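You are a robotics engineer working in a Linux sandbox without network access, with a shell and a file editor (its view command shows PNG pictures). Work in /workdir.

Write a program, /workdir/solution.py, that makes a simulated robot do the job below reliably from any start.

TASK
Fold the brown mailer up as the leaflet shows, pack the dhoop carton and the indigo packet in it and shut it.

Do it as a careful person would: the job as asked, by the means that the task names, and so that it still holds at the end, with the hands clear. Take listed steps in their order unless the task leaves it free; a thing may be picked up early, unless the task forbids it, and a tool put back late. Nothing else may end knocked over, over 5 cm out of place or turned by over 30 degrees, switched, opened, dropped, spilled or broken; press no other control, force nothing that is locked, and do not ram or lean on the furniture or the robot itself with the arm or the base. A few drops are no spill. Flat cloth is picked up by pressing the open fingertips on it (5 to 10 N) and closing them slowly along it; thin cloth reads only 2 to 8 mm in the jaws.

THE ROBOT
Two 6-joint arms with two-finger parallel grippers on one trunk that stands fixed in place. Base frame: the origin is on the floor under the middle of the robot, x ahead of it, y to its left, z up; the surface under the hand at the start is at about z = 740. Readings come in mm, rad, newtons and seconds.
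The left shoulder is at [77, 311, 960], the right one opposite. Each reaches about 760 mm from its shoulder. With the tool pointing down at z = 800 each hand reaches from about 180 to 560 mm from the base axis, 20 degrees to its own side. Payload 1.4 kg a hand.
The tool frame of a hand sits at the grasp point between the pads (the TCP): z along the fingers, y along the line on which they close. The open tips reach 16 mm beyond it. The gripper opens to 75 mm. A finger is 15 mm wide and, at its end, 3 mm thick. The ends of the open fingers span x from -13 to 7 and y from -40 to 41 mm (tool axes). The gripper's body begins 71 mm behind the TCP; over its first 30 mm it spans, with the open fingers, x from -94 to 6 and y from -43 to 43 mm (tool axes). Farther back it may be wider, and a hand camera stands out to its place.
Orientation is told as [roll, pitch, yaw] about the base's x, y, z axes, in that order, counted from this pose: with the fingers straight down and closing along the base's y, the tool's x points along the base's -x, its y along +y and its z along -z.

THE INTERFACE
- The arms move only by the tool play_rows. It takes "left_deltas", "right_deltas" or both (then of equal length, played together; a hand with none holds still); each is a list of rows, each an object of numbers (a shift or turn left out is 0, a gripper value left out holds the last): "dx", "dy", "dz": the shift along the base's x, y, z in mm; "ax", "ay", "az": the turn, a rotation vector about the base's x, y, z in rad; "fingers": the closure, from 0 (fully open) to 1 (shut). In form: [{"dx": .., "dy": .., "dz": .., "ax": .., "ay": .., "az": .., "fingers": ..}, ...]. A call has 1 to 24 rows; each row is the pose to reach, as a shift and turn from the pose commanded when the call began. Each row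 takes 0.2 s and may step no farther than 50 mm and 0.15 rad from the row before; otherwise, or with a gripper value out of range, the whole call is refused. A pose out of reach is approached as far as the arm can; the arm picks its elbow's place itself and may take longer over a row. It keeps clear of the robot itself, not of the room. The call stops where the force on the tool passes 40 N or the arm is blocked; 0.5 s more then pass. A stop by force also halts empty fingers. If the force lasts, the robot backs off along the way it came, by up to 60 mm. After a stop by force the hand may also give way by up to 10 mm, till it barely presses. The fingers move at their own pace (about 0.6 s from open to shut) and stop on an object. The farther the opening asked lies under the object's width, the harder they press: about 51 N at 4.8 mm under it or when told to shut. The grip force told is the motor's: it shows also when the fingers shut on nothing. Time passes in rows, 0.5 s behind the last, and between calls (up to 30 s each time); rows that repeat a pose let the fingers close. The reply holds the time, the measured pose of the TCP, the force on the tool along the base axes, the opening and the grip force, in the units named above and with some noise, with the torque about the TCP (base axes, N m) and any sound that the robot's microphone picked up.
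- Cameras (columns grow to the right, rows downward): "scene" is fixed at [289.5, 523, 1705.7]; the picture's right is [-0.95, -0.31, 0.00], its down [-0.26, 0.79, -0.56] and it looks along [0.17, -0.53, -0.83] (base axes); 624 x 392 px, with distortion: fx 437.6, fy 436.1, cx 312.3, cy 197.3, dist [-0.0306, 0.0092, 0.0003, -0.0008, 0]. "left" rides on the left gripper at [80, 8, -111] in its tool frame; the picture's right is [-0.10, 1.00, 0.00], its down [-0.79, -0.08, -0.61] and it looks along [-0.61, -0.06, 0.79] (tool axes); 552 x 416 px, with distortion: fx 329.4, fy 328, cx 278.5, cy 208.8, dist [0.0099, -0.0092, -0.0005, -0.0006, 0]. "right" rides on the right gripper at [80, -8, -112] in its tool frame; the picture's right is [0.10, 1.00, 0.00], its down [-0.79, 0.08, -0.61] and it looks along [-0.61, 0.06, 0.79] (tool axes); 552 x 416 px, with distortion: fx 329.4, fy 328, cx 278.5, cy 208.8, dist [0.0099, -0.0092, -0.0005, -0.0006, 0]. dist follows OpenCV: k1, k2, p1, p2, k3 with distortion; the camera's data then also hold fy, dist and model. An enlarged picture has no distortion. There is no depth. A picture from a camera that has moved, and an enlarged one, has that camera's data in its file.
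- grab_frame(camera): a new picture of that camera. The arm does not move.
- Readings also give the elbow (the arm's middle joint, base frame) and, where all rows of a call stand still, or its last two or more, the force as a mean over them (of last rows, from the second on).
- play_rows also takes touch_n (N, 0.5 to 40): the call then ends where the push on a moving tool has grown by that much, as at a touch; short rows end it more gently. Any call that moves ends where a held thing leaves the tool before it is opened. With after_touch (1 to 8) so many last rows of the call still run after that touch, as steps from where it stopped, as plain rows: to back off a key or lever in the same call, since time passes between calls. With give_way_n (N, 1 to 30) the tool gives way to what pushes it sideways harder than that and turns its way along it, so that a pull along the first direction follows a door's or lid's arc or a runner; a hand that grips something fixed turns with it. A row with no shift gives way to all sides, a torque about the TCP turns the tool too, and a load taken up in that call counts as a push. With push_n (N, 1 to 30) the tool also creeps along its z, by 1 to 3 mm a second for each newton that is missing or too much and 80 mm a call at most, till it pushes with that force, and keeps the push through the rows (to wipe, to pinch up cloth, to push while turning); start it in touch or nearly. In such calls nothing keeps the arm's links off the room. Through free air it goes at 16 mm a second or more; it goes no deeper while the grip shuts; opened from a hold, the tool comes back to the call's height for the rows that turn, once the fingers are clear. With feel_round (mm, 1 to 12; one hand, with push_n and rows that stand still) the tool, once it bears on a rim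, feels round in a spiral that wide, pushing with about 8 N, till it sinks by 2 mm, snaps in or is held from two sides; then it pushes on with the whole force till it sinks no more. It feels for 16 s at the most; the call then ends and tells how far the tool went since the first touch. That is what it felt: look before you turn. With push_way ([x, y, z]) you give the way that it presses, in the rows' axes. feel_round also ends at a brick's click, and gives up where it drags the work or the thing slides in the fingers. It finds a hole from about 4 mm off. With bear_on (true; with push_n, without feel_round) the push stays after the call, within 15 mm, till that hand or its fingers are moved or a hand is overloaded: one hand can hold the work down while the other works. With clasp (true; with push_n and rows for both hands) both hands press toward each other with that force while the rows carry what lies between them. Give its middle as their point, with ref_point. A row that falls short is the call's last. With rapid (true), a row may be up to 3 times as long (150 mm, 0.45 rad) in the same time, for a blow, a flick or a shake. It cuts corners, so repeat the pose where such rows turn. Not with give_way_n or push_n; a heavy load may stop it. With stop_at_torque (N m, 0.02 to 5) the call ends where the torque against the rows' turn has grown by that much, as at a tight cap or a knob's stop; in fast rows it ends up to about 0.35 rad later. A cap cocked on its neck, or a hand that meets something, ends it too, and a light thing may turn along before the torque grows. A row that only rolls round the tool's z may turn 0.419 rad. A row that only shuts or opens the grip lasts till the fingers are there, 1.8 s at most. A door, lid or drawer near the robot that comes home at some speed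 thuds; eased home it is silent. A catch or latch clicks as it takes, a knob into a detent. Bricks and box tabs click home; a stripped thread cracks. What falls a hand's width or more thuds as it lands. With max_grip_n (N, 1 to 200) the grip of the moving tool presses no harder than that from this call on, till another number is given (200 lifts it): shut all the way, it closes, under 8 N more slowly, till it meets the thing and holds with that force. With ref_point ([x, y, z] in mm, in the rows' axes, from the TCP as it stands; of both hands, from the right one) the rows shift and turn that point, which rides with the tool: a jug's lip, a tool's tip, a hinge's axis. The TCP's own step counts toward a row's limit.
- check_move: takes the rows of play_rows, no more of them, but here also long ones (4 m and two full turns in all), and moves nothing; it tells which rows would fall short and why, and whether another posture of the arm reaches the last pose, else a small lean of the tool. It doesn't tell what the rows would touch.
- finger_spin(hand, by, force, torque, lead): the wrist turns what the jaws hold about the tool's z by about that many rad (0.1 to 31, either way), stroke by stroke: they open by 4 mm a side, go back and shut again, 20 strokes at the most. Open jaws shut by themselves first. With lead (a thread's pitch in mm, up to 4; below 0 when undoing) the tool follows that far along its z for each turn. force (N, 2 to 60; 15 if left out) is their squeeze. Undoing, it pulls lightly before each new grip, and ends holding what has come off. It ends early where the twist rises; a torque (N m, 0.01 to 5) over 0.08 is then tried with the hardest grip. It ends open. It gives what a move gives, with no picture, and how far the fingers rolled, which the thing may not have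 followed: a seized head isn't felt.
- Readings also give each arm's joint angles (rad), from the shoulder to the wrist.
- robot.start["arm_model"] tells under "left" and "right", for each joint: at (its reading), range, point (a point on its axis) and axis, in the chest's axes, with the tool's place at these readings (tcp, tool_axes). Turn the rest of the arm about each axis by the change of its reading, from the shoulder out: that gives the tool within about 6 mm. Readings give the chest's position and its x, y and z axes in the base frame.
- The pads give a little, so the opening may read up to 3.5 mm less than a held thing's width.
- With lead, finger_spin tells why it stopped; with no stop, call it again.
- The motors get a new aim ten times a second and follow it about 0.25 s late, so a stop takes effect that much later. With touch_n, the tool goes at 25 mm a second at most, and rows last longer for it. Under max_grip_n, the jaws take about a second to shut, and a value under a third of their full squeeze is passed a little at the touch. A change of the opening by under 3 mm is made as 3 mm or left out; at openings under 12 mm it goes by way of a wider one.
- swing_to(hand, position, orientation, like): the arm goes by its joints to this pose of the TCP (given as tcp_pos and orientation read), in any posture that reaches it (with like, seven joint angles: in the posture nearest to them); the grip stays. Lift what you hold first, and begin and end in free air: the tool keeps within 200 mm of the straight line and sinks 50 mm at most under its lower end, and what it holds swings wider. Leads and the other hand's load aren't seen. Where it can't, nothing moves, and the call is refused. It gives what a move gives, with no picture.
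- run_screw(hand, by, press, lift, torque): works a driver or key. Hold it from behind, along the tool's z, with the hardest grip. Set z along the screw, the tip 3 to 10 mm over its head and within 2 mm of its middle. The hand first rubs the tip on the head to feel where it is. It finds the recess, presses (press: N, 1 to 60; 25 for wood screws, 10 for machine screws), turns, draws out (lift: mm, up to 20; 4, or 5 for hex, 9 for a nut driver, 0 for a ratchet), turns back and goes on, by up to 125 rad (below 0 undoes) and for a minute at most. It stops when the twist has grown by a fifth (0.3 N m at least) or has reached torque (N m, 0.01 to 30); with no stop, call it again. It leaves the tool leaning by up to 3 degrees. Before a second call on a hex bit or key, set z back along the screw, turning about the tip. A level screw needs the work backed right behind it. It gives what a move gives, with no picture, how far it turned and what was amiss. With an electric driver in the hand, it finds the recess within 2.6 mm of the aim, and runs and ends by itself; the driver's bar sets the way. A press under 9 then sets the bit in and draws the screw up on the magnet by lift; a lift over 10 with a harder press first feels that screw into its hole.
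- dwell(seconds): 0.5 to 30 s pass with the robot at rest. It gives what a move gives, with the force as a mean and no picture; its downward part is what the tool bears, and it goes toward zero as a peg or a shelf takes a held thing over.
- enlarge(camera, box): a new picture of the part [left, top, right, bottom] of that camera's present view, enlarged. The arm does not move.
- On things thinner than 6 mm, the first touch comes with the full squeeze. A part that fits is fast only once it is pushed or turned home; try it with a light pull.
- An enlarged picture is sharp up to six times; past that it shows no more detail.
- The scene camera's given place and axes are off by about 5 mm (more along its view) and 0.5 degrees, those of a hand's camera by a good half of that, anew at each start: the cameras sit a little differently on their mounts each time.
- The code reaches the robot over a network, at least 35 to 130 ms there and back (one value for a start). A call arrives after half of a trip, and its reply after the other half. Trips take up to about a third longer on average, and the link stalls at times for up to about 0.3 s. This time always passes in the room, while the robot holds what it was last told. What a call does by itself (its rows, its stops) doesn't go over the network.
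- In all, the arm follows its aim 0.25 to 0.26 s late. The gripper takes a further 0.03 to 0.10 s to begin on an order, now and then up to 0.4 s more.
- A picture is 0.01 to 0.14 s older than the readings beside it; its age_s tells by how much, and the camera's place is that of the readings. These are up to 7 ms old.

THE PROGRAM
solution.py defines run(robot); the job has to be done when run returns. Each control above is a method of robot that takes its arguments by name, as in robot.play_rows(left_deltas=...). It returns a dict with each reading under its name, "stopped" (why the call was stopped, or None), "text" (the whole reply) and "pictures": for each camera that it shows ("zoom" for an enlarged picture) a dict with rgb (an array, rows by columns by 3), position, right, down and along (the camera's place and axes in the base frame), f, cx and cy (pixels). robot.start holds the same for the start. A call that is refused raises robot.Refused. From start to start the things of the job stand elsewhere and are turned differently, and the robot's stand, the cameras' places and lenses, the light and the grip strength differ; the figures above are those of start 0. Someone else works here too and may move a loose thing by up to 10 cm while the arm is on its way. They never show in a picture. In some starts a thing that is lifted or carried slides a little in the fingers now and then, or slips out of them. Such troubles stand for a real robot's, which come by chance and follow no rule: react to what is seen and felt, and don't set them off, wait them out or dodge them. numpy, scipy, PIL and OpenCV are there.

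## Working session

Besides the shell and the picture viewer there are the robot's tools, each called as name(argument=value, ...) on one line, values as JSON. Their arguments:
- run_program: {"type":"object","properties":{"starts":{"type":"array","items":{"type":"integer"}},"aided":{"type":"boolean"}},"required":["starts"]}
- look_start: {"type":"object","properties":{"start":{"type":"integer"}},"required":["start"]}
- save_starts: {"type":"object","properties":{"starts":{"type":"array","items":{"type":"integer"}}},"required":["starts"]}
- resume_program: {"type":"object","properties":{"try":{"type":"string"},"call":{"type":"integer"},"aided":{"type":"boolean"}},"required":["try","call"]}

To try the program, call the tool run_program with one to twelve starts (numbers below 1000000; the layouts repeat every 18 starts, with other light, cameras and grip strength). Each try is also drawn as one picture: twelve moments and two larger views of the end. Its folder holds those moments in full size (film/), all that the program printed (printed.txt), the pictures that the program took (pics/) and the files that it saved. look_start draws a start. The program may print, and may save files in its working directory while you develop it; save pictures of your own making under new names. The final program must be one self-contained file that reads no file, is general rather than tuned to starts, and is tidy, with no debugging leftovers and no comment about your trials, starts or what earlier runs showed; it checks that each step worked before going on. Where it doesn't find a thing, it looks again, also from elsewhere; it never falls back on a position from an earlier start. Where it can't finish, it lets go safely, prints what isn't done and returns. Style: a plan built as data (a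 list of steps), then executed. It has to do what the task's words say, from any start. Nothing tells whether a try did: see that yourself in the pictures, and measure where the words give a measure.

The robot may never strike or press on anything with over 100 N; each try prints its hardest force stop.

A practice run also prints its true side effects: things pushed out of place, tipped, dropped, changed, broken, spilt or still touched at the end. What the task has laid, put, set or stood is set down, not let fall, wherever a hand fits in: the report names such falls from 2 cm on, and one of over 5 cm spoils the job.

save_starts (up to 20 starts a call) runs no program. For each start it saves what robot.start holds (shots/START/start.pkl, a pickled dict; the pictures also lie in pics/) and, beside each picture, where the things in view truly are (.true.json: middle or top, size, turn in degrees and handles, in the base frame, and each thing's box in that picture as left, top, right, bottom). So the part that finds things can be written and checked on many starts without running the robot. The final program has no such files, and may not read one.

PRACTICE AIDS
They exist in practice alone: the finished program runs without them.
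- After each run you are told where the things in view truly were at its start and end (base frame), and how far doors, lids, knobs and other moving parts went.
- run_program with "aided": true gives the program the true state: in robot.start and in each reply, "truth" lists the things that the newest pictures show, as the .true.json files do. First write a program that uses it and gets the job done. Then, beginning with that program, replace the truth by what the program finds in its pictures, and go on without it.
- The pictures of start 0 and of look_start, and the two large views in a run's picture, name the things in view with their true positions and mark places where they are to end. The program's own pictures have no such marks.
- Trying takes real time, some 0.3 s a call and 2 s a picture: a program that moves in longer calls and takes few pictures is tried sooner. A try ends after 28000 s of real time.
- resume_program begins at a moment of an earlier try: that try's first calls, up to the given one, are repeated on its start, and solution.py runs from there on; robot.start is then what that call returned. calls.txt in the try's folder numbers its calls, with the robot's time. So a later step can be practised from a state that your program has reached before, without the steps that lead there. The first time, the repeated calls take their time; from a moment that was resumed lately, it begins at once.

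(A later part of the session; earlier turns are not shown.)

```bash
cd /workdir; cat src/a_geometry.py src/b_arms.py
```

```text
"""Fold the brown mailer, pack the dhoop carton and the indigo packet in it, and shut it.

The hand cameras are first calibrated on the flat blank. From then on a hinged model of the mailer is
fitted to their pictures between the moves, and every move is laid out on that model. Card springs back
by about two fifths, so each crease is folded well past its final angle and held there for a while.

Lengths are in mm, forces in N and angles in degrees (joint angles in rad).
"""
import re
from copy import copy
from dataclasses import dataclass, replace
from functools import cached_property, partial
from itertools import combinations_with_replacement, product
from typing import Callable

import cv2
import numpy as np
from scipy.optimize import least_squares
from scipy.spatial.transform import Rotation

TABLE = 740.0
SIDES = {'left': 1, 'right': -1}
OTHER = {'left': 'right', 'right': 'left'}


class Trouble(Exception):
    """Something did not go as it should; the step is begun anew."""


# ---------------------------------------------------------------------------------------------------
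# Vectors and poses
# ---------------------------------------------------------------------------------------------------

def vec(*values):
    return np.array(values, float)


X, Y, Z = np.eye(3)


def sin(degrees):
    return np.sin(np.radians(degrees))


def cos(degrees):
    return np.cos(np.radians(degrees))


def rotation(vector):
    return cv2.Rodrigues(np.array(vector, float))[0]


def rotation_vector(turn):
    return Rotation.from_matrix(turn).as_rotvec()


def about(axis, degrees):
    return rotation(np.radians(degrees) * np.asarray(axis, float))


def pose(turn=np.eye(3), point=(0, 0, 0)):
    matrix = np.eye(4)
    matrix[:3, :3], matrix[:3, 3] = turn, point
    return matrix


def swing(turn, centre):
    """The pose that turns things about `centre`."""
    return pose(turn, centre - turn @ centre)


def apply(matrix, points):
    return np.asarray(points, float) @ matrix[:3, :3].T + matrix[:3, 3]


def difference(target, source):
    """Shift and rotation vector, in base axes, that take one pose to another."""
    return np.r_[target[:3, 3] - source[:3, 3], rotation_vector(target[:3, :3] @ source[:3, :3].T)]


def nudged(source, twist):
    return pose(rotation(twist[3:]) @ source[:3, :3], source[:3, 3] + twist[:3])


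def corners(*spans):
    return np.array(list(product(*spans)), float)


# ---------------------------------------------------------------------------------------------------
# The mailer. Its own axes start at the middle of its floor: u toward the lid, v to the left.
# ---------------------------------------------------------------------------------------------------

HALF_CARD = 1.5
FLOOR_U, LID_U, FLAP_U = 56.4, 121.5, 230.8
EAR_V, WING_V, OUTER_V, TOP_V, INNER_V, END_V = 90.0, 82.2, 93.3, 158.4, 165.1, 226.5


@dataclass
class Panel:
    parent: str
    crease: tuple
    outward: tuple
    outline: list


def blank_panels():
    def whole(half):
        return half + [(u, -v) for u, v in reversed(half) if v]

    panels = {
        'floor': Panel('', (0, 0), (0, 0), whole([(-FLOOR_U, OUTER_V), (FLOOR_U, OUTER_V)])),
        'front': Panel('floor', (-FLOOR_U, 0), (-1, 0), whole(
            [(-111, 0), (-113, 6), (-117, 9.5), (-121.4, 10.5), (-121.4, EAR_V), (-FLOOR_U, EAR_V)])),
        'back': Panel('floor', (FLOOR_U, 0), (1, 0), whole([(FLOOR_U, EAR_V), (LID_U, EAR_V)])),
        'lid': Panel('back', (LID_U, 0), (1, 0), whole([(LID_U, WING_V), (FLAP_U, WING_V)])),
        'flap': Panel('lid', (FLAP_U, 0), (1, 0), whole(
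            [(FLAP_U, 77), (266, 77), (274.5, 75.3), (281.5, 70.6), (286.3, 63.5), (288, 55)])),
    }
    ear = [(119.4, EAR_V), (117.5, 117), (103.5, 141.5), (63, 141.5), (59.3, 137.5), (59.3, EAR_V)]
    wing = [(123.5, WING_V), (125, 91), (129, 101), (135.5, 110), (144, 118.5), (155, 127.5),
            (169.5, 137.5), (203.5, 137.5), (222.8, WING_V)]
    for side, sign in SIDES.items():
        for name, parent, outline in (
                ('front_ear', 'front', [(-u, v) for u, v in ear]),
                ('back_ear', 'back', ear),
                ('wing', 'lid', wing),
                ('outer', 'floor', [(-57.5, OUTER_V), (-57.5, TOP_V), (57.5, TOP_V), (57.5, OUTER_V)]),
                ('top', f'{side}_outer', [(-53.3, TOP_V), (-53.1, INNER_V), (53.1, INNER_V), (53.3, TOP_V)]),
                ('inner', f'{side}_top', [(-53.1, INNER_V), (-50.5, END_V), (50.5, END_V), (53.1, INNER_V)])):
            panels[f'{side}_{name}'] = Panel(parent, (0, sign * outline[0][1]), (0, sign),
                                             [(u, sign * v) for u, v in outline])
    return panels


PANELS = blank_panels()
INDEX = {name: index for index, name in enumerate(PANELS)}
CREASES = list(PANELS)[1:]
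PLACE = ['x', 'y', 'z', 'yaw', 'pitch', 'roll']


class Shape(dict):
    """Where the mailer lies and how far each panel is folded up from its parent.

    A pitch above 0 lifts the front about the back crease, one below 0 the back about the front crease.
    """

    @classmethod
    def flat(cls, **place):
        return cls(dict.fromkeys(PLACE + CREASES, 0.0), **place)

    def but(self, side=None, **changes):
        """A changed copy; with `side`, plain names like `inner` mean that side's panel."""
        return Shape(self, **{name if name in self else f'{side}_{name}': value
                              for name, value in changes.items()})

    @cached_property
    def ground(self):
        """The mailer's level frame on the table."""
        return pose(about(Z, self['yaw']), (self['x'], self['y'], TABLE))

    @cached_property
    def frames(self):
        """For each panel, the pose that takes points of the flat blank to the base frame."""
        pivot = vec(FLOOR_U * np.sign(self['pitch']), 0, HALF_CARD)
        frames = [self.ground @ pose(about(X, self['roll']), self['z'] * Z) @ swing(about(Y, self['pitch']), pivot)]
        for name in CREASES:
            panel = PANELS[name]
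            turn = about((panel.outward[1], -panel.outward[0], 0), self[name])
            frames.append(frames[INDEX[panel.parent]] @ swing(turn, vec(*panel.crease, HALF_CARD)))
        return np.array(frames)

    def frame(self, panel):
        return self.frames[INDEX[panel]]

    def axes(self, panel):
        return self.frame(panel)[:3, :3]

    def point(self, panel, u, v, height=HALF_CARD):
        return apply(self.frame(panel), (u, v, height))

    def outline(self):
        return np.array([self.point(name, u, v) for name, panel in PANELS.items() for u, v in panel.outline])


# ---------------------------------------------------------------------------------------------------
# The arms
# ---------------------------------------------------------------------------------------------------

DOWN = np.diag([-1.0, 1.0, -1.0])
WIDEST = 75.0
TIP = 16.0
LINK_RADIUS = 36.0
CAMERA, GAZE = vec(80, 0, -111), vec(-0.44, 0, 0.9)  # in the tool frame
JOINTS = [0, 1, 3, 4, 5, 6]
JOINT_STIFFNESS = vec(70, 80, 80, 11, 9, 5)          # N m per rad
SHELF_FRONT, SHELF_TOP = 164.0, 862.0                # the plate that the shoulders stand on
FINGER_SECTIONS = [(TIP, -6, 2), (0, -21, 6), (-20, -39, 14), (-40, -60, 25), (-56, -94, 30)]  # z, least x, depth


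def hand_turn(side, lean=0, ahead=0, spin=0):
    """Fingers down, then spun, leant to the hand's own side, and pointed ahead."""
    sign = SIDES[side]
    return about(Y, -ahead) @ about(X, -sign * lean) @ about(Z, sign * spin) @ DOWN


def pointing(along, across):
    """The tool's turn with its z along one direction and its x toward another."""
    z = vec(*along) / np.linalg.norm(along)
    x = vec(*across) - z * (z @ across)
    x /= np.linalg.norm(x)
    return np.column_stack([x, np.cross(z, x), z])


def lookout(side, target, distance=340, lean=30, ahead=-10, spin=0):
    """The aim from which a hand's camera sees `target` well clear of the open fingers."""
    return Aim(target, hand_turn(side, lean, ahead, spin), WIDEST, contact=CAMERA + distance * GAZE)


def hand_parts(opening):
    """Corner points of the fingers' pieces, the palm, the motor and the camera, in the tool frame."""
    gap = opening / 2
    sections = [corners((x, 6), (gap, gap + depth), (z,)) for z, x, depth in FINGER_SECTIONS]
    fingers = [np.vstack(pair) * (1, sign, 1) for pair in zip(sections, sections[1:]) for sign in (1, -1)]
    return fingers + [corners((-94, 6), (-45, 45), (-88, -58)), corners((-94, 6), (-gap - 30, gap + 30), (-68, -56)),
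                      corners((-76, -13), (-31, 31), (-200, -88)), corners((-13, 93), (-20, 20), (-130, -106))]


@dataclass
class Aim:
    """A hand's goal: its `contact` point (tool frame) at `point`, pushing there with `force`."""
    point: np.ndarray
    turn: np.ndarray
    opening: float = None
    force: tuple = (0, 0, 0)
    contact: tuple = (0, 0, 0)

    @property
    def pose(self):
        return pose(self.turn, self.point - self.turn @ self.contact)

    def backed(self, distance):
        return replace(self, point=self.point - distance * self.turn[:, 2])

    def pushing(self, force, at):
        """The same pose, with a force that acts at the point `at`."""
        return replace(self, point=at, force=force, contact=apply(np.linalg.inv(self.pose), at))


class Arm:
    """Kinematics of one arm. A posture is the true joint angles: the readings plus `offsets`."""

    def __init__(self, side, start):
        model = start['arm_model'][side]
        chest = pose(np.array(start['chest axes']).T, start['chest position'])
        self.home = np.array(model['at'])[JOINTS]
        self.low, self.high = np.array(model['range'])[JOINTS].T
        self.points = apply(chest, model['point'])[JOINTS]
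        self.axes = np.array(model['axis'])[JOINTS] @ chest[:3, :3].T
        self.axes /= np.linalg.norm(self.axes, axis=1, keepdims=True)
        self.tool = chest @ pose(Rotation.from_matrix(np.array(model['tool_axes']).T).as_matrix(), model['tcp'])
        self.offsets = np.zeros(6)

    def chain(self, posture):
        """The tool's pose, and a point and the direction of each joint's axis."""
        moved, points, axes = np.eye(4), [], []
        for point, axis, angle in zip(self.points, self.axes, posture - self.home):
            points.append(apply(moved, point))
            axes.append(moved[:3, :3] @ axis)
            moved = moved @ swing(rotation(axis * angle), point)
        return moved @ self.tool, np.array(points), np.array(axes)

    def forward(self, posture):
        return self.chain(posture)[0]

    def jacobian(self, posture, point):
        _, points, axes = self.chain(posture)
        return np.vstack([np.cross(axes, point - points).T, axes.T])

    def inverse(self, target, posture):
        """The posture nearest to `target` that is found from a given one, and what it misses by."""
        weights = vec(1, 1, 1, 200, 200, 200)
        for _ in range(60):
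            reached = self.forward(posture)
            error = difference(target, reached) * weights
            if np.abs(error).max() < 0.02:
                break
            slope = self.jacobian(posture, reached[:3, 3]) * weights[:, None]
            step = np.linalg.solve(slope.T @ slope + 25 * np.eye(6), slope.T @ error)
            posture = np.clip(posture + step * min(1, 0.4 / np.abs(step).max()), self.low, self.high)
        return posture, np.linalg.norm(error)

    def posture_for(self, aim):
        x, y, _ = aim.pose[:3, 3] - self.points[0]
        for roll in (0, -1.5, 1.5):
            posture, miss = self.inverse(aim.pose, vec(np.arctan2(y, x), 0.5, 1.5, 1, 1.57, roll))
            if miss < 1:
                break
        return posture, miss

    def forearm(self, posture):
        """Points along the middle of the links from the elbow to the wrist."""
        tool, joints, _ = self.chain(posture)
        wrist = apply(tool, (-45, 0, -166))
        return np.array([joints[2], joints[3], wrist + 1.5 * (joints[4] - wrist), wrist])

    def room(self, aim):
        """How easily an aim is taken: the least of its margins to the joints' ends and to the shelf."""
        posture, miss = self.posture_for(aim)
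        if miss > 1:
            return -miss - 30
        outmost = np.vstack([apply(aim.pose, np.vstack(hand_parts(WIDEST))), self.forearm(posture) - LINK_RADIUS])
        return min(np.degrees(np.minimum(posture - self.low, self.high - posture)).min(),
                   np.maximum(outmost[:, 0] - SHELF_FRONT, outmost[:, 2] - SHELF_TOP).min() / 2)

    def easiest(self, choices, aims):
        """The first choice whose aims are all easy to take, or else the least hard one."""
        rooms = []
        for choice in choices:
            rooms.append(min(map(self.room, aims(choice))))
            if rooms[-1] > 7:
                break
        return choices[np.argmax(rooms)]

    def command(self, posture, aim):
        """The pose to ask for: the soft joints must be aimed beyond the posture to give the force."""
        torques = self.jacobian(posture, aim.point)[:3].T @ aim.force / 1000
        return self.forward(posture + torques / JOINT_STIFFNESS - self.offsets)


class Hands:
    """Plays aims on the robot and keeps its last readings."""

    def __init__(self, robot):
        self.robot = robot
        self.arms = {side: Arm(side, robot.start) for side in SIDES}
        self.readings = robot.start
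        self.commanded = {side: arm.tool for side, arm in self.arms.items()}
        self.unsure = set()
        self.clicks = 0

    def read_pose(self, side):
        turn = Rotation.from_euler('xyz', self.readings[f'{side}_orientation']).as_matrix() @ DOWN
        return pose(turn, self.readings[f'{side}_tcp_pos'])

    def joints(self, side):
        return np.array(self.readings[f'{side}_joint angles'])[JOINTS]

    def posture(self, side):
        arm = self.arms[side]
        return arm.inverse(self.read_pose(side), self.joints(side))[0] + arm.offsets

    def tool(self, side):
        """Where the tool truly is."""
        return self.arms[side].forward(self.posture(side))

    def here(self, side, opening=None):
        tool = self.tool(side)
        return Aim(tool[:3, 3], tool[:3, :3], opening)

    def opening(self, side):
        return self.readings[f'{side}_width']

    def parts(self, side):
        """Corner points of the pieces of a hand and of its forearm, in the base frame."""
        tool = self.tool(side)
        ends = self.arms[side].forearm(self.posture(side))[:, None] + LINK_RADIUS * corners(*[(-1, 1)] * 3)
        return ([apply(tool, part) for part in hand_parts(self.opening(side))]
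                + [np.vstack(pair) for pair in zip(ends, ends[1:])])

    def wait(self, seconds):
        self.take(self.robot.dwell(seconds=seconds))

    def take(self, reply):
        self.readings = reply
        self.clicks += sum(line.count('click') for line in reply['text'].splitlines() if line.startswith('heard'))
        return reply

    def set_jaws(self, sides, opening, grip=200, rest=1):
        self.play({side: [(self.commanded[side], opening)] for side in sides}, 1, rest, max_grip_n=grip)

    def release(self, side, opening):
        """Takes the push off a hand, so that it doesn't jump, and opens it."""
        self.move({side: [self.here(side)]}, step=10)
        self.set_jaws([side], opening, rest=2)

    def pinch(self, sides, least=1.0, most=4.5, grip=200):
        """Shuts the jaws and makes sure that something of the right thickness is between them."""
        self.set_jaws(sides, 0, grip, rest=1 if grip > 50 else 8)
        self.check_grip(sides, least, most)

    def check_grip(self, sides, least=1.0, most=4.5):
        for side in sides:
            if not least < self.opening(side) < most:
                raise Trouble(f'the {side} hand holds {self.opening(side)} mm')

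    def move(self, paths, step=40, rest=1, **options):
        """Takes each hand straight from aim to aim, `step` mm a row, and rests at the last."""
        stations = {}
        for side, aims in paths.items():
            arm, posture = self.arms[side], self.posture(side)
            stations[side] = []
            for aim in aims:
                source = arm.forward(posture)
                twist = difference(aim.pose, source)
                for share in np.linspace(0, 1, 2 + int(np.linalg.norm(twist[3:]) / 0.3))[1:]:
                    posture, _ = arm.inverse(nudged(source, twist * share), posture)
                stations[side].append((arm.command(posture, aim), aim.opening))
        self.play(stations, step, rest, **options)

    def insist(self, side, aim, axes=(1, 1, 1), within=2):
        """Aims on by what the hand still misses along some axes, to get through a resistance of unknown size."""
        for _ in range(3):
            miss = difference(aim.pose, self.tool(side)) * (*axes, 0, 0, 0)
            if np.linalg.norm(miss) > within:
                self.play({side: [(nudged(self.commanded[side], miss), None)]}, 4, 2)

    def travel(self, aims, rest=2):
        """Takes each hand to one aim through free air, joint by joint."""
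        stations = {}
        for side, aim in aims.items():
            arm = self.arms[side]
            way = np.linspace(self.posture(side), arm.posture_for(aim)[0], 5)[1:]
            stations[side] = [(arm.command(posture, aim), aim.opening) for posture in way]
        self.play(stations, 45, rest)
        for side in self.unsure & set(aims):
            self.commanded[side] = self.read_pose(side)
            self.unsure.remove(side)

    def play(self, stations, step, rest, **options):
        rows = {side: [(self.commanded[side], None)] for side in stations}
        for goals in zip(*stations.values()):
            twists = [difference(goal, rows[side][-1][0]) for side, (goal, _) in zip(stations, goals)]
            count = 1 + int(max(max(np.linalg.norm(t[:3]) / step, np.linalg.norm(t[3:]) / 0.13) for t in twists))
            for side, twist, (_, opening) in zip(stations, twists, goals):
                source = rows[side][-1][0]
                rows[side] += [(nudged(source, twist * (k + 1) / count), opening) for k in range(count)]
        rows = {side: path[1:] + path[-1:] * rest for side, path in rows.items()}
        while any(rows.values()):
            deltas = {f'{side}_deltas': [self.row(side, *goal) for goal in path[:24]] for side, path in rows.items()}
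            reply = self.take(self.robot.play_rows(**deltas, **options))
            if reply['stopped']:
                self.commanded = {side: self.read_pose(side) for side in SIDES}
                self.unsure.clear()
                if 'left the tool' not in reply['stopped']:
                    raise Trouble(reply['stopped'])
                done = int(re.search(r'row (\d+)', reply['stopped'])[1]) - 1
                return self.play({side: path[done:] for side, path in rows.items()}, step, 0, **options)
            self.note_commands({side: path[:24] for side, path in rows.items()}, reply['text'])
            rows = {side: path[24:] for side, path in rows.items()}

    def note_commands(self, rows, text):
        """Keeps track of the commanded poses, which stay behind where the last row fell short."""
        failed = []
        for side, path in rows.items():
            self.commanded[side] = path[-1][0]
            report = ' '.join(re.findall(rf'{side} hand out of reach.*', text))
            short = re.search(rf'^[^(]*\b{len(path)} \(.*short by ([\d.]+) mm', report)
            if 'would meet' in report or short and float(short[1]) > 12:
                self.commanded[side] = self.read_pose(side)
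                failed.append(side)
            if report:
                self.unsure.add(side)
        if failed:
            raise Trouble(f'the {failed[0]} hand could not get to its aim')

    def row(self, side, goal, opening):
        row = dict(zip(('dx', 'dy', 'dz', 'ax', 'ay', 'az'), difference(goal, self.commanded[side]).tolist()))
        if opening is not None:
            row['fingers'] = float(np.clip(1 - opening / WIDEST, 0, 1))
        return row
```

```bash
cd /workdir; cat src/c_vision.py src/d_calibration.py src/e_items.py
```

```text
# ---------------------------------------------------------------------------------------------------
# Seeing the mailer
# ---------------------------------------------------------------------------------------------------

BLANK_CORNER, BLANK_CELL = vec(-125, -232), 0.5


def blank_map():
    """The panel at each spot of the flat blank, -1 beside it."""
    labels = np.full((930, 840), -1, np.int16)
    for index, panel in enumerate(PANELS.values()):
        cv2.fillPoly(labels, [np.round((panel.outline - BLANK_CORNER) / BLANK_CELL).astype(np.int32)], index)
    return labels


def blank_edges():
    """Rows of points on the panels' edges: panel, u, v, outward direction, and the crease there or -1."""
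    rows = []
    for name, panel in PANELS.items():
        outline = np.array(panel.outline, float)
        middle = outline.mean(axis=0)
        joined = [other for other in CREASES if name in (other, PANELS[other].parent)]
        for a, b in zip(outline, np.roll(outline, -1, axis=0)):
            length = np.linalg.norm(b - a)
            normal = vec(b[1] - a[1], a[0] - b[0]) / length
            normal *= np.sign(normal @ (a - middle))
            on = [INDEX[other] for other in joined
                  if np.abs(([a, b] - vec(*PANELS[other].crease)) @ PANELS[other].outward).max() < 0.1]
            count = int(length / 5)
            for k in range(count):
                rows.append((INDEX[name], *(a + (b - a) * (k + 0.5) / count), *normal, on[0] if on else -1))
    return np.array(rows)


BLANK_MAP, BLANK_EDGES = blank_map(), blank_edges()


def ramp(values, low, high):
    return np.clip((values - low) / (high - low), 0, 1)


def sample(image, pixels, outside=0):
    flat = pixels.reshape(len(pixels), -1, 2).astype(np.float32)
    return cv2.remap(image, flat, None, cv2.INTER_LINEAR, borderValue=outside).reshape(pixels.shape[:-1])


def camera_pose(picture):
    axes = np.column_stack([picture['right'], picture['down'], picture['along']])
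    return pose(Rotation.from_matrix(axes).as_matrix(), picture['position'])


class View:
    """A picture without distortion or colour cast, its camera's pose, and what the robot hides in it."""

    def __init__(self, picture, camera, robot_parts):
        self.camera = camera
        self.focal = vec(picture['f'], picture.get('fy', picture['f']))
        self.centre = vec(picture['cx'], picture['cy'])
        lens = np.vstack([np.column_stack([np.diag(self.focal), self.centre]), Z])
        rgb = cv2.undistort(picture['rgb'], lens, np.array(picture.get('dist', [0.0] * 5)))
        rgb = cv2.GaussianBlur(rgb.astype(np.float32), (0, 0), 0.7)
        self.hidden = self.robot_mask(rgb, robot_parts)
        self.rgb = rgb = rgb / self.colour_cast(rgb)
        red, green, blue = np.moveaxis(rgb, 2, 0)
        self.light = np.log(red + green + 10)
        self.warmth = red - blue
        saturation = self.warmth / (red + blue + 6)
        hue = (green - blue) / np.maximum(self.warmth, 1)
        self.card = (ramp(saturation, 0.1, 0.2) * ramp(saturation, 0.66, 0.56)
                     * ramp(hue, 0.3, 0.38) * ramp(hue, 0.8, 0.7))
        grid = np.stack(np.meshgrid(np.arange(3, rgb.shape[1], 6), np.arange(3, rgb.shape[0], 6)), -1).reshape(-1, 2)
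        grid = grid[self.hidden[grid[:, 1], grid[:, 0]] == 0]
        self.grid = self.rays(grid), self.card[grid[:, 1], grid[:, 0]], self.light[grid[:, 1], grid[:, 0]]

    def robot_mask(self, rgb, parts):
        mask = np.zeros(rgb.shape[:2], np.float32)
        for part in parts:
            pixels, depth = self.project(part)
            if depth.min() > 5:
                cv2.fillConvexPoly(mask, cv2.convexHull(pixels.clip(-5000, 5000).astype(np.int32)), 1)
        near = cv2.dilate(mask, np.ones((31, 31)))
        black = (rgb.max(axis=2) < 70) & (np.ptp(rgb, axis=2) < 12)
        return cv2.dilate(np.maximum(mask, near * black), np.ones((7, 7)))

    def colour_cast(self, rgb):
        """The tint of the grey table."""
        colours = rgb[::4, ::4][self.hidden[::4, ::4] == 0]
        grey = colours[(np.ptp(colours, axis=1) < 0.3 * colours.max(axis=1)) & (colours[:, 0] < 1.12 * colours[:, 2])
                       & (colours.min(axis=1) > 50) & (colours.max(axis=1) < 235)]
        if len(grey) < 200:
            return np.ones(3, np.float32)
        return np.median(grey / grey.mean(axis=1, keepdims=True), axis=0)

    def project(self, points):
        local = (points - self.camera[:3, 3]) @ self.camera[:3, :3]
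        return local[:, :2] / np.maximum(local[:, 2:], 1) * self.focal + self.centre, local[:, 2]

    def rays(self, pixels):
        return np.column_stack([(pixels - self.centre) / self.focal, np.ones(len(pixels))])

    def on_level(self, pixels, height):
        rays = self.rays(pixels) @ self.camera[:3, :3].T
        return self.camera[:3, 3] + rays * (height - self.camera[2, 3]) / np.minimum(rays[:, 2:], -0.01)

    def panels_hit(self, shape, rays):
        """The nearest panel along each ray, or -1."""
        seen_from = np.linalg.inv(shape.frames) @ self.camera
        eyes, ways = seen_from[:, :3, 3:], seen_from[:, :3, :3] @ rays.T
        faces = np.where(eyes[:, 2] > HALF_CARD, 2 * HALF_CARD, 0)
        depth = (faces - eyes[:, 2]) / np.where(np.abs(ways[:, 2]) < 1e-6, 1e-6, ways[:, 2])
        u, v = (((eyes[:, k] + depth * ways[:, k] - BLANK_CORNER[k]) / BLANK_CELL + 0.5)
                .clip(0, BLANK_MAP.shape[1 - k] - 1).astype(int) for k in (0, 1))
        depth[(BLANK_MAP[v, u] != np.arange(len(PANELS))[:, None]) | (depth < 0)] = np.inf
        return np.where(np.isfinite(depth.min(axis=0)), depth.argmin(axis=0), -1)

    def shades(self, shape):
        """The panel under each grid point, and the mean brightness of each panel."""
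        rays, card, light = self.grid
        panels = self.panels_hit(shape, rays)
        sums, counts = (np.bincount(panels + 1, values, len(PANELS) + 1)[1:] for values in (card * light, card))
        return panels, np.where(counts > 2, sums / (counts + 1e-6), np.nan)

    def mismatch(self, shape):
        """How many grid points the shape leaves unexplained: card beside it, or no even card on it."""
        _, card, light = self.grid
        panels, shades = self.shades(shape)
        uneven = np.nan_to_num(np.minimum(((light - shades[panels]) / 0.35) ** 2, 1), nan=0.5)
        return np.where(panels < 0, card, 1 - card + 0.6 * card * uneven).sum()


class Edges:
    """The edges of a shape that should show in a view, and how strongly the picture has one nearby."""

    def __init__(self, view, shape, reach):
        self.view = view
        self.panel, crease = BLANK_EDGES[:, [0, 5]].T.astype(int)
        outward = np.column_stack([BLANK_EDGES[:, 3:5], np.zeros(len(crease))])
        facings = np.sign((np.linalg.inv(shape.frames) @ view.camera[:, 3])[:, 2] - HALF_CARD)
        faces, facing = shape.frames[:, :3, 2] * facings[:, None], facings[self.panel]
        folds = np.array([0] + [shape[name] for name in CREASES] + [0])[crease].clip(-110, 110)
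        mitre = facing * HALF_CARD * np.tan(np.radians(folds) / 2)
        self.local = np.column_stack([BLANK_EDGES[:, 1:3], HALF_CARD * (1 + facing)]) - outward * mitre[:, None]

        pixels, depth = view.project(self.points(shape))
        along, out = (view.project(self.points(shape, way))[0] - pixels for way in (np.cross(outward, Z), outward))
        along /= np.linalg.norm(along, axis=1, keepdims=True) + 1e-9
        normal = along[:, ::-1] * (1, -1)
        normal *= np.sign((normal * out).sum(axis=1, keepdims=True))
        inside, outside = (view.panels_hit(shape, view.rays(pixels + k * normal)) for k in (-2.5, 3.5))
        shades = view.shades(shape)[1]
        contrast = np.nan_to_num(shades[self.panel] - shades[outside])
        contrast[(faces[self.panel] * faces[outside]).sum(axis=1) > 0.88] = 0
        shows = ((depth > 30) & (inside == self.panel) & ((outside < 0) | (np.abs(contrast) > 0.15))
                 & (sample(view.hidden, pixels[:, None] + normal[:, None] * [[-4], [0], [4]], 1).max(axis=1) < 0.1))

        self.panel, self.local = self.panel[shows], self.local[shows]
        self.pixels, self.normal = pixels[shows], normal[shows]
        self.offsets = np.arange(-reach, reach + 0.1, 0.5)
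        self.strength = np.zeros((0, len(self.offsets)))
        if shows.any():
            self.strength = self.edge_strength(along[shows], outside[shows] < 0, np.sign(contrast[shows]))

    def points(self, shape, shift=0):
        frames = shape.frames[self.panel]
        return np.einsum('nij,nj->ni', frames[:, :3, :3], self.local + shift) + frames[:, :3, 3]

    def edge_strength(self, along, outline, polarity):
        def profile(image, shift):
            line = self.pixels[:, None] + self.normal[:, None] * (self.offsets + shift)[:, None]
            return sum(sample(image, line + k * along[:, None]) for k in (-1.5, 0, 1.5)) / 3

        view = self.view
        card_in, card_out = profile(view.card, -3), profile(view.card, 4)
        warmth = (profile(view.warmth, -1) - profile(view.warmth, 1)) / (np.abs(profile(view.warmth, -3)) + 10)
        light = (profile(view.light, -1) - profile(view.light, 1)) * polarity[:, None]
        strength = np.where(outline[:, None], 2 * warmth * (1 - card_out), 4 * light * card_out) * card_in
        clear = 1 - np.maximum(profile(view.hidden, -3), profile(view.hidden, 3))
        return np.tanh(np.maximum(strength, 0)) * clear

    def positions(self, shape):
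        """How far along its normal each point has moved in the picture."""
        return ((self.view.project(self.points(shape))[0] - self.pixels) * self.normal).sum(axis=1)

    def match(self, shape, spread):
        """For each point, the way to the likeliest edge in the picture, and that edge's strength."""
        positions = self.positions(shape)
        peaks = (self.strength >= np.roll(self.strength, 1, 1)) & (self.strength > np.roll(self.strength, -1, 1))
        peaks[:, [0, -1]] = False
        score = self.strength * peaks / (1 + ((self.offsets - positions[:, None]) / (2 * spread)) ** 2)
        rows, best = np.arange(len(score)), score.argmax(axis=1).clip(1, len(self.offsets) - 2)
        before, at, after = (self.strength[rows, best + k] for k in (-1, 0, 1))
        fine = 0.25 * np.clip((before - after) / np.minimum(before - 2 * at + after, -1e-6), -1, 1)
        return self.offsets[best] + fine - positions, at * peaks[rows, best] * (at > 0.15)

    def camera_slopes(self, shape):
        """The points' motion along their normals for a shift and a turn of the camera."""
        points = self.points(shape)
        pixels = self.view.project(points)[0]
        shift = np.column_stack([((self.view.project(points - axis * 0.1)[0] - pixels) * self.normal).sum(axis=1) * 10
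                                 for axis in (X, Y, Z)])
        return np.hstack([shift, np.cross(points - self.view.camera[:3, 3], shift)])


def scan_table(views, shape, reach):
    """The shape, shifted by up to `reach` and turned, where it explains the pictures best."""
    shifts = np.arange(-reach, reach + 1, 40)
    trials = (shape.but(x=shape['x'] + x, y=shape['y'] + y, yaw=shape['yaw'] + yaw)
              for x, y, yaw in product(shifts, shifts, range(-40, 41, 20)))
    return min(trials, key=lambda trial: sum(view.mismatch(trial) for view in views))


def search_shape(views, shape, expected, doubts, scales):
    """Coarse fit: tries steps in each value of the shape for as long as they explain more of the pictures."""
    def cost(trial):
        straying = sum(np.log1p(((trial[name] - expected[name]) / doubt) ** 2) for name, doubt in doubts.items())
        return sum(view.mismatch(trial) for view in views) + 1.5 * straying

    loose = [name for name, doubt in doubts.items() if doubt > 2]
    moves = [{name: 0.5 if name in ('yaw', 'roll') else 1} for name in loose]
    moves += [{PANELS[name].parent: 1, name: -1} for name in loose if name in PANELS and PANELS[name].parent in loose]
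    best = cost(shape)
    for scale, move, sign in product(scales, moves, (1, -1)):
        for _ in range(4):
            trial = shape.but(**{name: shape[name] + sign * scale * share for name, share in move.items()})
            if (value := cost(trial)) >= best:
                break
            shape, best = trial, value
    return shape, best


@dataclass
class Fit:
    shape: Shape
    quality: float             # the share of the expected edge points that were found
    seen: np.ndarray           # the number of edge points found on each panel
    information: np.ndarray    # what the pictures alone tell about the values that were fitted


def fit_edges(views, shape, expected, doubts, camera_doubt):
    """Fine fit of the shape's values named in `doubts`, and of each view's camera pose, to the edges."""
    names, given = list(doubts), [view.camera for view in views]
    prior = np.r_[[doubts[name] for name in names], np.tile(camera_doubt, len(views))] ** -2.0
    for reach, spread in ((16, 6), (10, 3), (6, 1.5), (4, 0.8)):
        all_edges = [Edges(view, shape, reach) for view in views]
        for _ in range(3):
            trials = [shape.but(**{name: shape[name] + 0.01}) for name in names]
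            information, pull = np.zeros((len(prior),) * 2), np.zeros(len(prior))
            found = []
            for k, edges in enumerate(all_edges):
                ways, strength = edges.match(shape, spread)
                positions = edges.positions(shape)
                slopes = np.zeros((len(ways), len(prior)))
                for column, trial in enumerate(trials):
                    slopes[:, column] = (edges.positions(trial) - positions) * 100
                slopes[:, len(names) + 6 * k:][:, :6] = edges.camera_slopes(shape)
                weights = strength / (1 + (ways / spread) ** 2) / (2 * spread) ** 2
                information += slopes.T @ (slopes * weights[:, None])
                pull += slopes.T @ (weights * ways)
                found.append(edges.panel[(strength > 0) & (np.abs(ways) < 2)])
            strayed = np.concatenate([[shape[name] - expected[name] for name in names],
                                      *(difference(view.camera, camera) for view, camera in zip(views, given))])
            step = np.linalg.solve(information + np.diag(prior), pull - prior * strayed)
            shape = shape.but(**{name: shape[name] + change for name, change in zip(names, step)})
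            for view, twist in zip(views, step[len(names):].reshape(-1, 6)):
                view.camera = nudged(view.camera, twist)
    seen = np.bincount(np.concatenate(found), minlength=len(PANELS))
    return Fit(shape, seen.sum() / (10 + sum(len(edges.panel) for edges in all_edges)), seen, information)


# ---------------------------------------------------------------------------------------------------
# Calibration of the joints' offsets and the cameras' mounts
# ---------------------------------------------------------------------------------------------------

OPEN_TIPS = vec((5.3, 39.3, TIP), (5.3, -39.3, TIP))
JOINT_PLAY = np.radians([0.06, 0.06, 0.08, 0.15, 0.2, 0.2])


@dataclass
class Sighting:
    """A picture of the flat blank: its camera's pose relative to the blank, and the joints as read."""
    side: str
    joints: np.ndarray
    view: View
    blank: Shape
    information: np.ndarray


def fingertips_seen(views, mount):
    """The pixels of the two open fingertips, which stand still and dark in all of a hand's views."""
    light = np.percentile([view.rgb.max(axis=2) for view in views], 70, axis=0)
    local = apply(np.linalg.inv(mount), OPEN_TIPS)
    tips = []
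    for column, row in np.round(local[:, :2] / local[:, 2:] * views[0].focal + views[0].centre).astype(int) - 22:
        patch = light[row:row + 44, column:column + 44]
        cover = ramp(patch, *np.array([[0.7, 0.3], [0.3, 0.7]]) @ np.percentile(patch, [50, 3]))
        widths = cover.sum(axis=1)
        last_clear = min(42, 43 - np.argmax(widths[::-1] < 2))
        top = np.interp(2, widths[last_clear:last_clear + 2], [last_clear, last_clear + 1])
        middles = cover @ np.arange(44) / np.maximum(widths, 1e-3)
        tips.append((column + np.interp(top + 3, np.arange(44), middles), row + top))
    return np.array(tips)


def solve_calibration(arms, mounts, sightings):
    """Returns offsets and mounts by side, the blank's shape, and how badly each sighting agrees."""
    views = {side: [each.view for each in sightings if each.side == side] for side in SIDES}
    tips = {side: fingertips_seen(views[side], mounts[side]) for side in SIDES}
    first = sightings[-1].blank
    doubts = np.r_[np.tile(np.r_[np.radians([1.5, 1, 1, 2, 2, 2.5]), 2, 2, 2.5, np.radians([0.3] * 3)], 2), 99, 99, 99]
    whiteners = []
    for each in sightings:
        play = arms[each.side].jacobian(each.joints, each.view.camera[:3, 3]) * JOINT_PLAY
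        whiteners.append(np.linalg.cholesky(np.linalg.inv(play @ play.T + np.linalg.inv(each.information))).T)

    def unpack(values):
        offsets = {side: values[12 * k:][:6] for k, side in enumerate(SIDES)}
        moved = {side: nudged(mounts[side], values[12 * k + 6:][:6]) for k, side in enumerate(SIDES)}
        return offsets, moved, first.but(**{name: first[name] + d for name, d in zip(('x', 'y', 'yaw'), values[24:])})

    def errors(values):
        offsets, moved, blank = unpack(values)
        result = []
        for each, whitener in zip(sightings, whiteners):
            camera = arms[each.side].forward(each.joints + offsets[each.side]) @ moved[each.side]
            result += [*whitener @ difference(each.blank.ground @ np.linalg.inv(blank.ground) @ camera, each.view.camera)]
        for side in SIDES:
            local, view = apply(np.linalg.inv(moved[side]), OPEN_TIPS), views[side][0]
            result += [*(local[:, :2] / local[:, 2:] * view.focal + view.centre - tips[side]).ravel() / 0.6]
        return np.r_[result, values / doubts]

    solution = least_squares(errors, np.zeros(len(doubts)), x_scale=doubts, loss='soft_l1', f_scale=2)
    return *unpack(solution.x), np.linalg.norm(solution.fun[:6 * len(sightings)].reshape(-1, 6), axis=1)


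# ---------------------------------------------------------------------------------------------------
# Seeing the things to be packed
# ---------------------------------------------------------------------------------------------------

@dataclass(frozen=True)
class Item:
    name: str
    size: tuple
    side: str          # where to look for it first
    colours: tuple     # of its wrapper, strong and bleached: the least saturation, and the range of hues

    def corners(self, place):
        length, width, height = self.size
        return apply(place, corners((-length / 2, length / 2), (-width / 2, width / 2), (0, height)))

    def footprint(self, place):
        return apply(place, corners(*(np.linspace(-span / 2, span / 2, 7) for span in self.size[:2]), (0,)))


DHOOP = Item('dhoop carton', (95, 45, 18), 'left', ((0.52, (5, 27)), (0.35, (5, 25)), (0.16, (2, 24))))
INDIGO = Item('indigo packet', (70, 50, 22), 'right', ((0.28, (205, 260)), (0.15, (212, 260))))
COMPASS = np.array([(cos(angle), sin(angle)) for angle in range(0, 360, 10)])


def lying(x, y, yaw, level=TABLE):
    return pose(about(Z, yaw), (x, y, level))


def bare_table(view):
    """Where the view shows the plain grey of the table."""
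    _, saturation, value = np.moveaxis(cv2.cvtColor(cv2.blur(view.rgb, (3, 3)), cv2.COLOR_RGB2HSV), 2, 0)
    grey = (saturation < 0.2) & (view.hidden == 0)
    return (grey & (value > 0.4 * np.median(value[grey]))).astype(np.float32)


def wrapper_outlines(view, item):
    """Patches of an item's colour. Glare may bleach it, and a label may cut it in two."""
    hue, saturation, value = np.moveaxis(cv2.cvtColor(view.rgb, cv2.COLOR_RGB2HSV), 2, 0)
    for least, (first_hue, last_hue) in item.colours:
        mask = (hue > first_hue) & (hue < last_hue) & (saturation > least) & (value > 20) & (view.hidden == 0)
        mask = cv2.morphologyEx(mask.astype(np.uint8), cv2.MORPH_OPEN, np.ones((3, 3)))
        pieces = [piece[:, 0] for piece in cv2.findContours(mask, cv2.RETR_EXTERNAL, cv2.CHAIN_APPROX_NONE)[0]]
        pieces = sorted((piece for piece in pieces if len(piece) > 25), key=len, reverse=True)[:10]
        yield from map(np.vstack, combinations_with_replacement(pieces, 2))


def find_in_view(view, item, level):
    """The pose of an item that lies flat at the height `level` and shows whole in the view, or None."""
    best, least = None, 1.6
    for pixels in wrapper_outlines(view, item):
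        spots = view.on_level(pixels, level + item.size[2] / 2)[:, :2]
        (x, y), sides, angle = cv2.minAreaRect(spots.astype(np.float32))
        if not (0.75 < max(sides) / item.size[0] < 1.6 and 0.75 < min(sides) / item.size[1] < 1.9):
            continue
        extents = (pixels @ COMPASS.T).max(axis=0)

        def errors(values):
            """The last value is by how many pixels blur has shrunk the coloured patch."""
            model, depth = view.project(item.corners(lying(*values[:3], level)))
            gaps = np.r_[(model @ COMPASS.T).max(axis=0) - extents - values[3], 2 * (values[3] - 2.5)]
            return gaps * depth.mean() / view.focal[0]

        for yaw in (angle, angle + 90):
            fit = least_squares(errors, (x, y, yaw, 3))
            if (error := np.sqrt(np.mean(fit.fun ** 2))) < least:
                best, least = lying(*fit.x[:3], level), error
    return best
```

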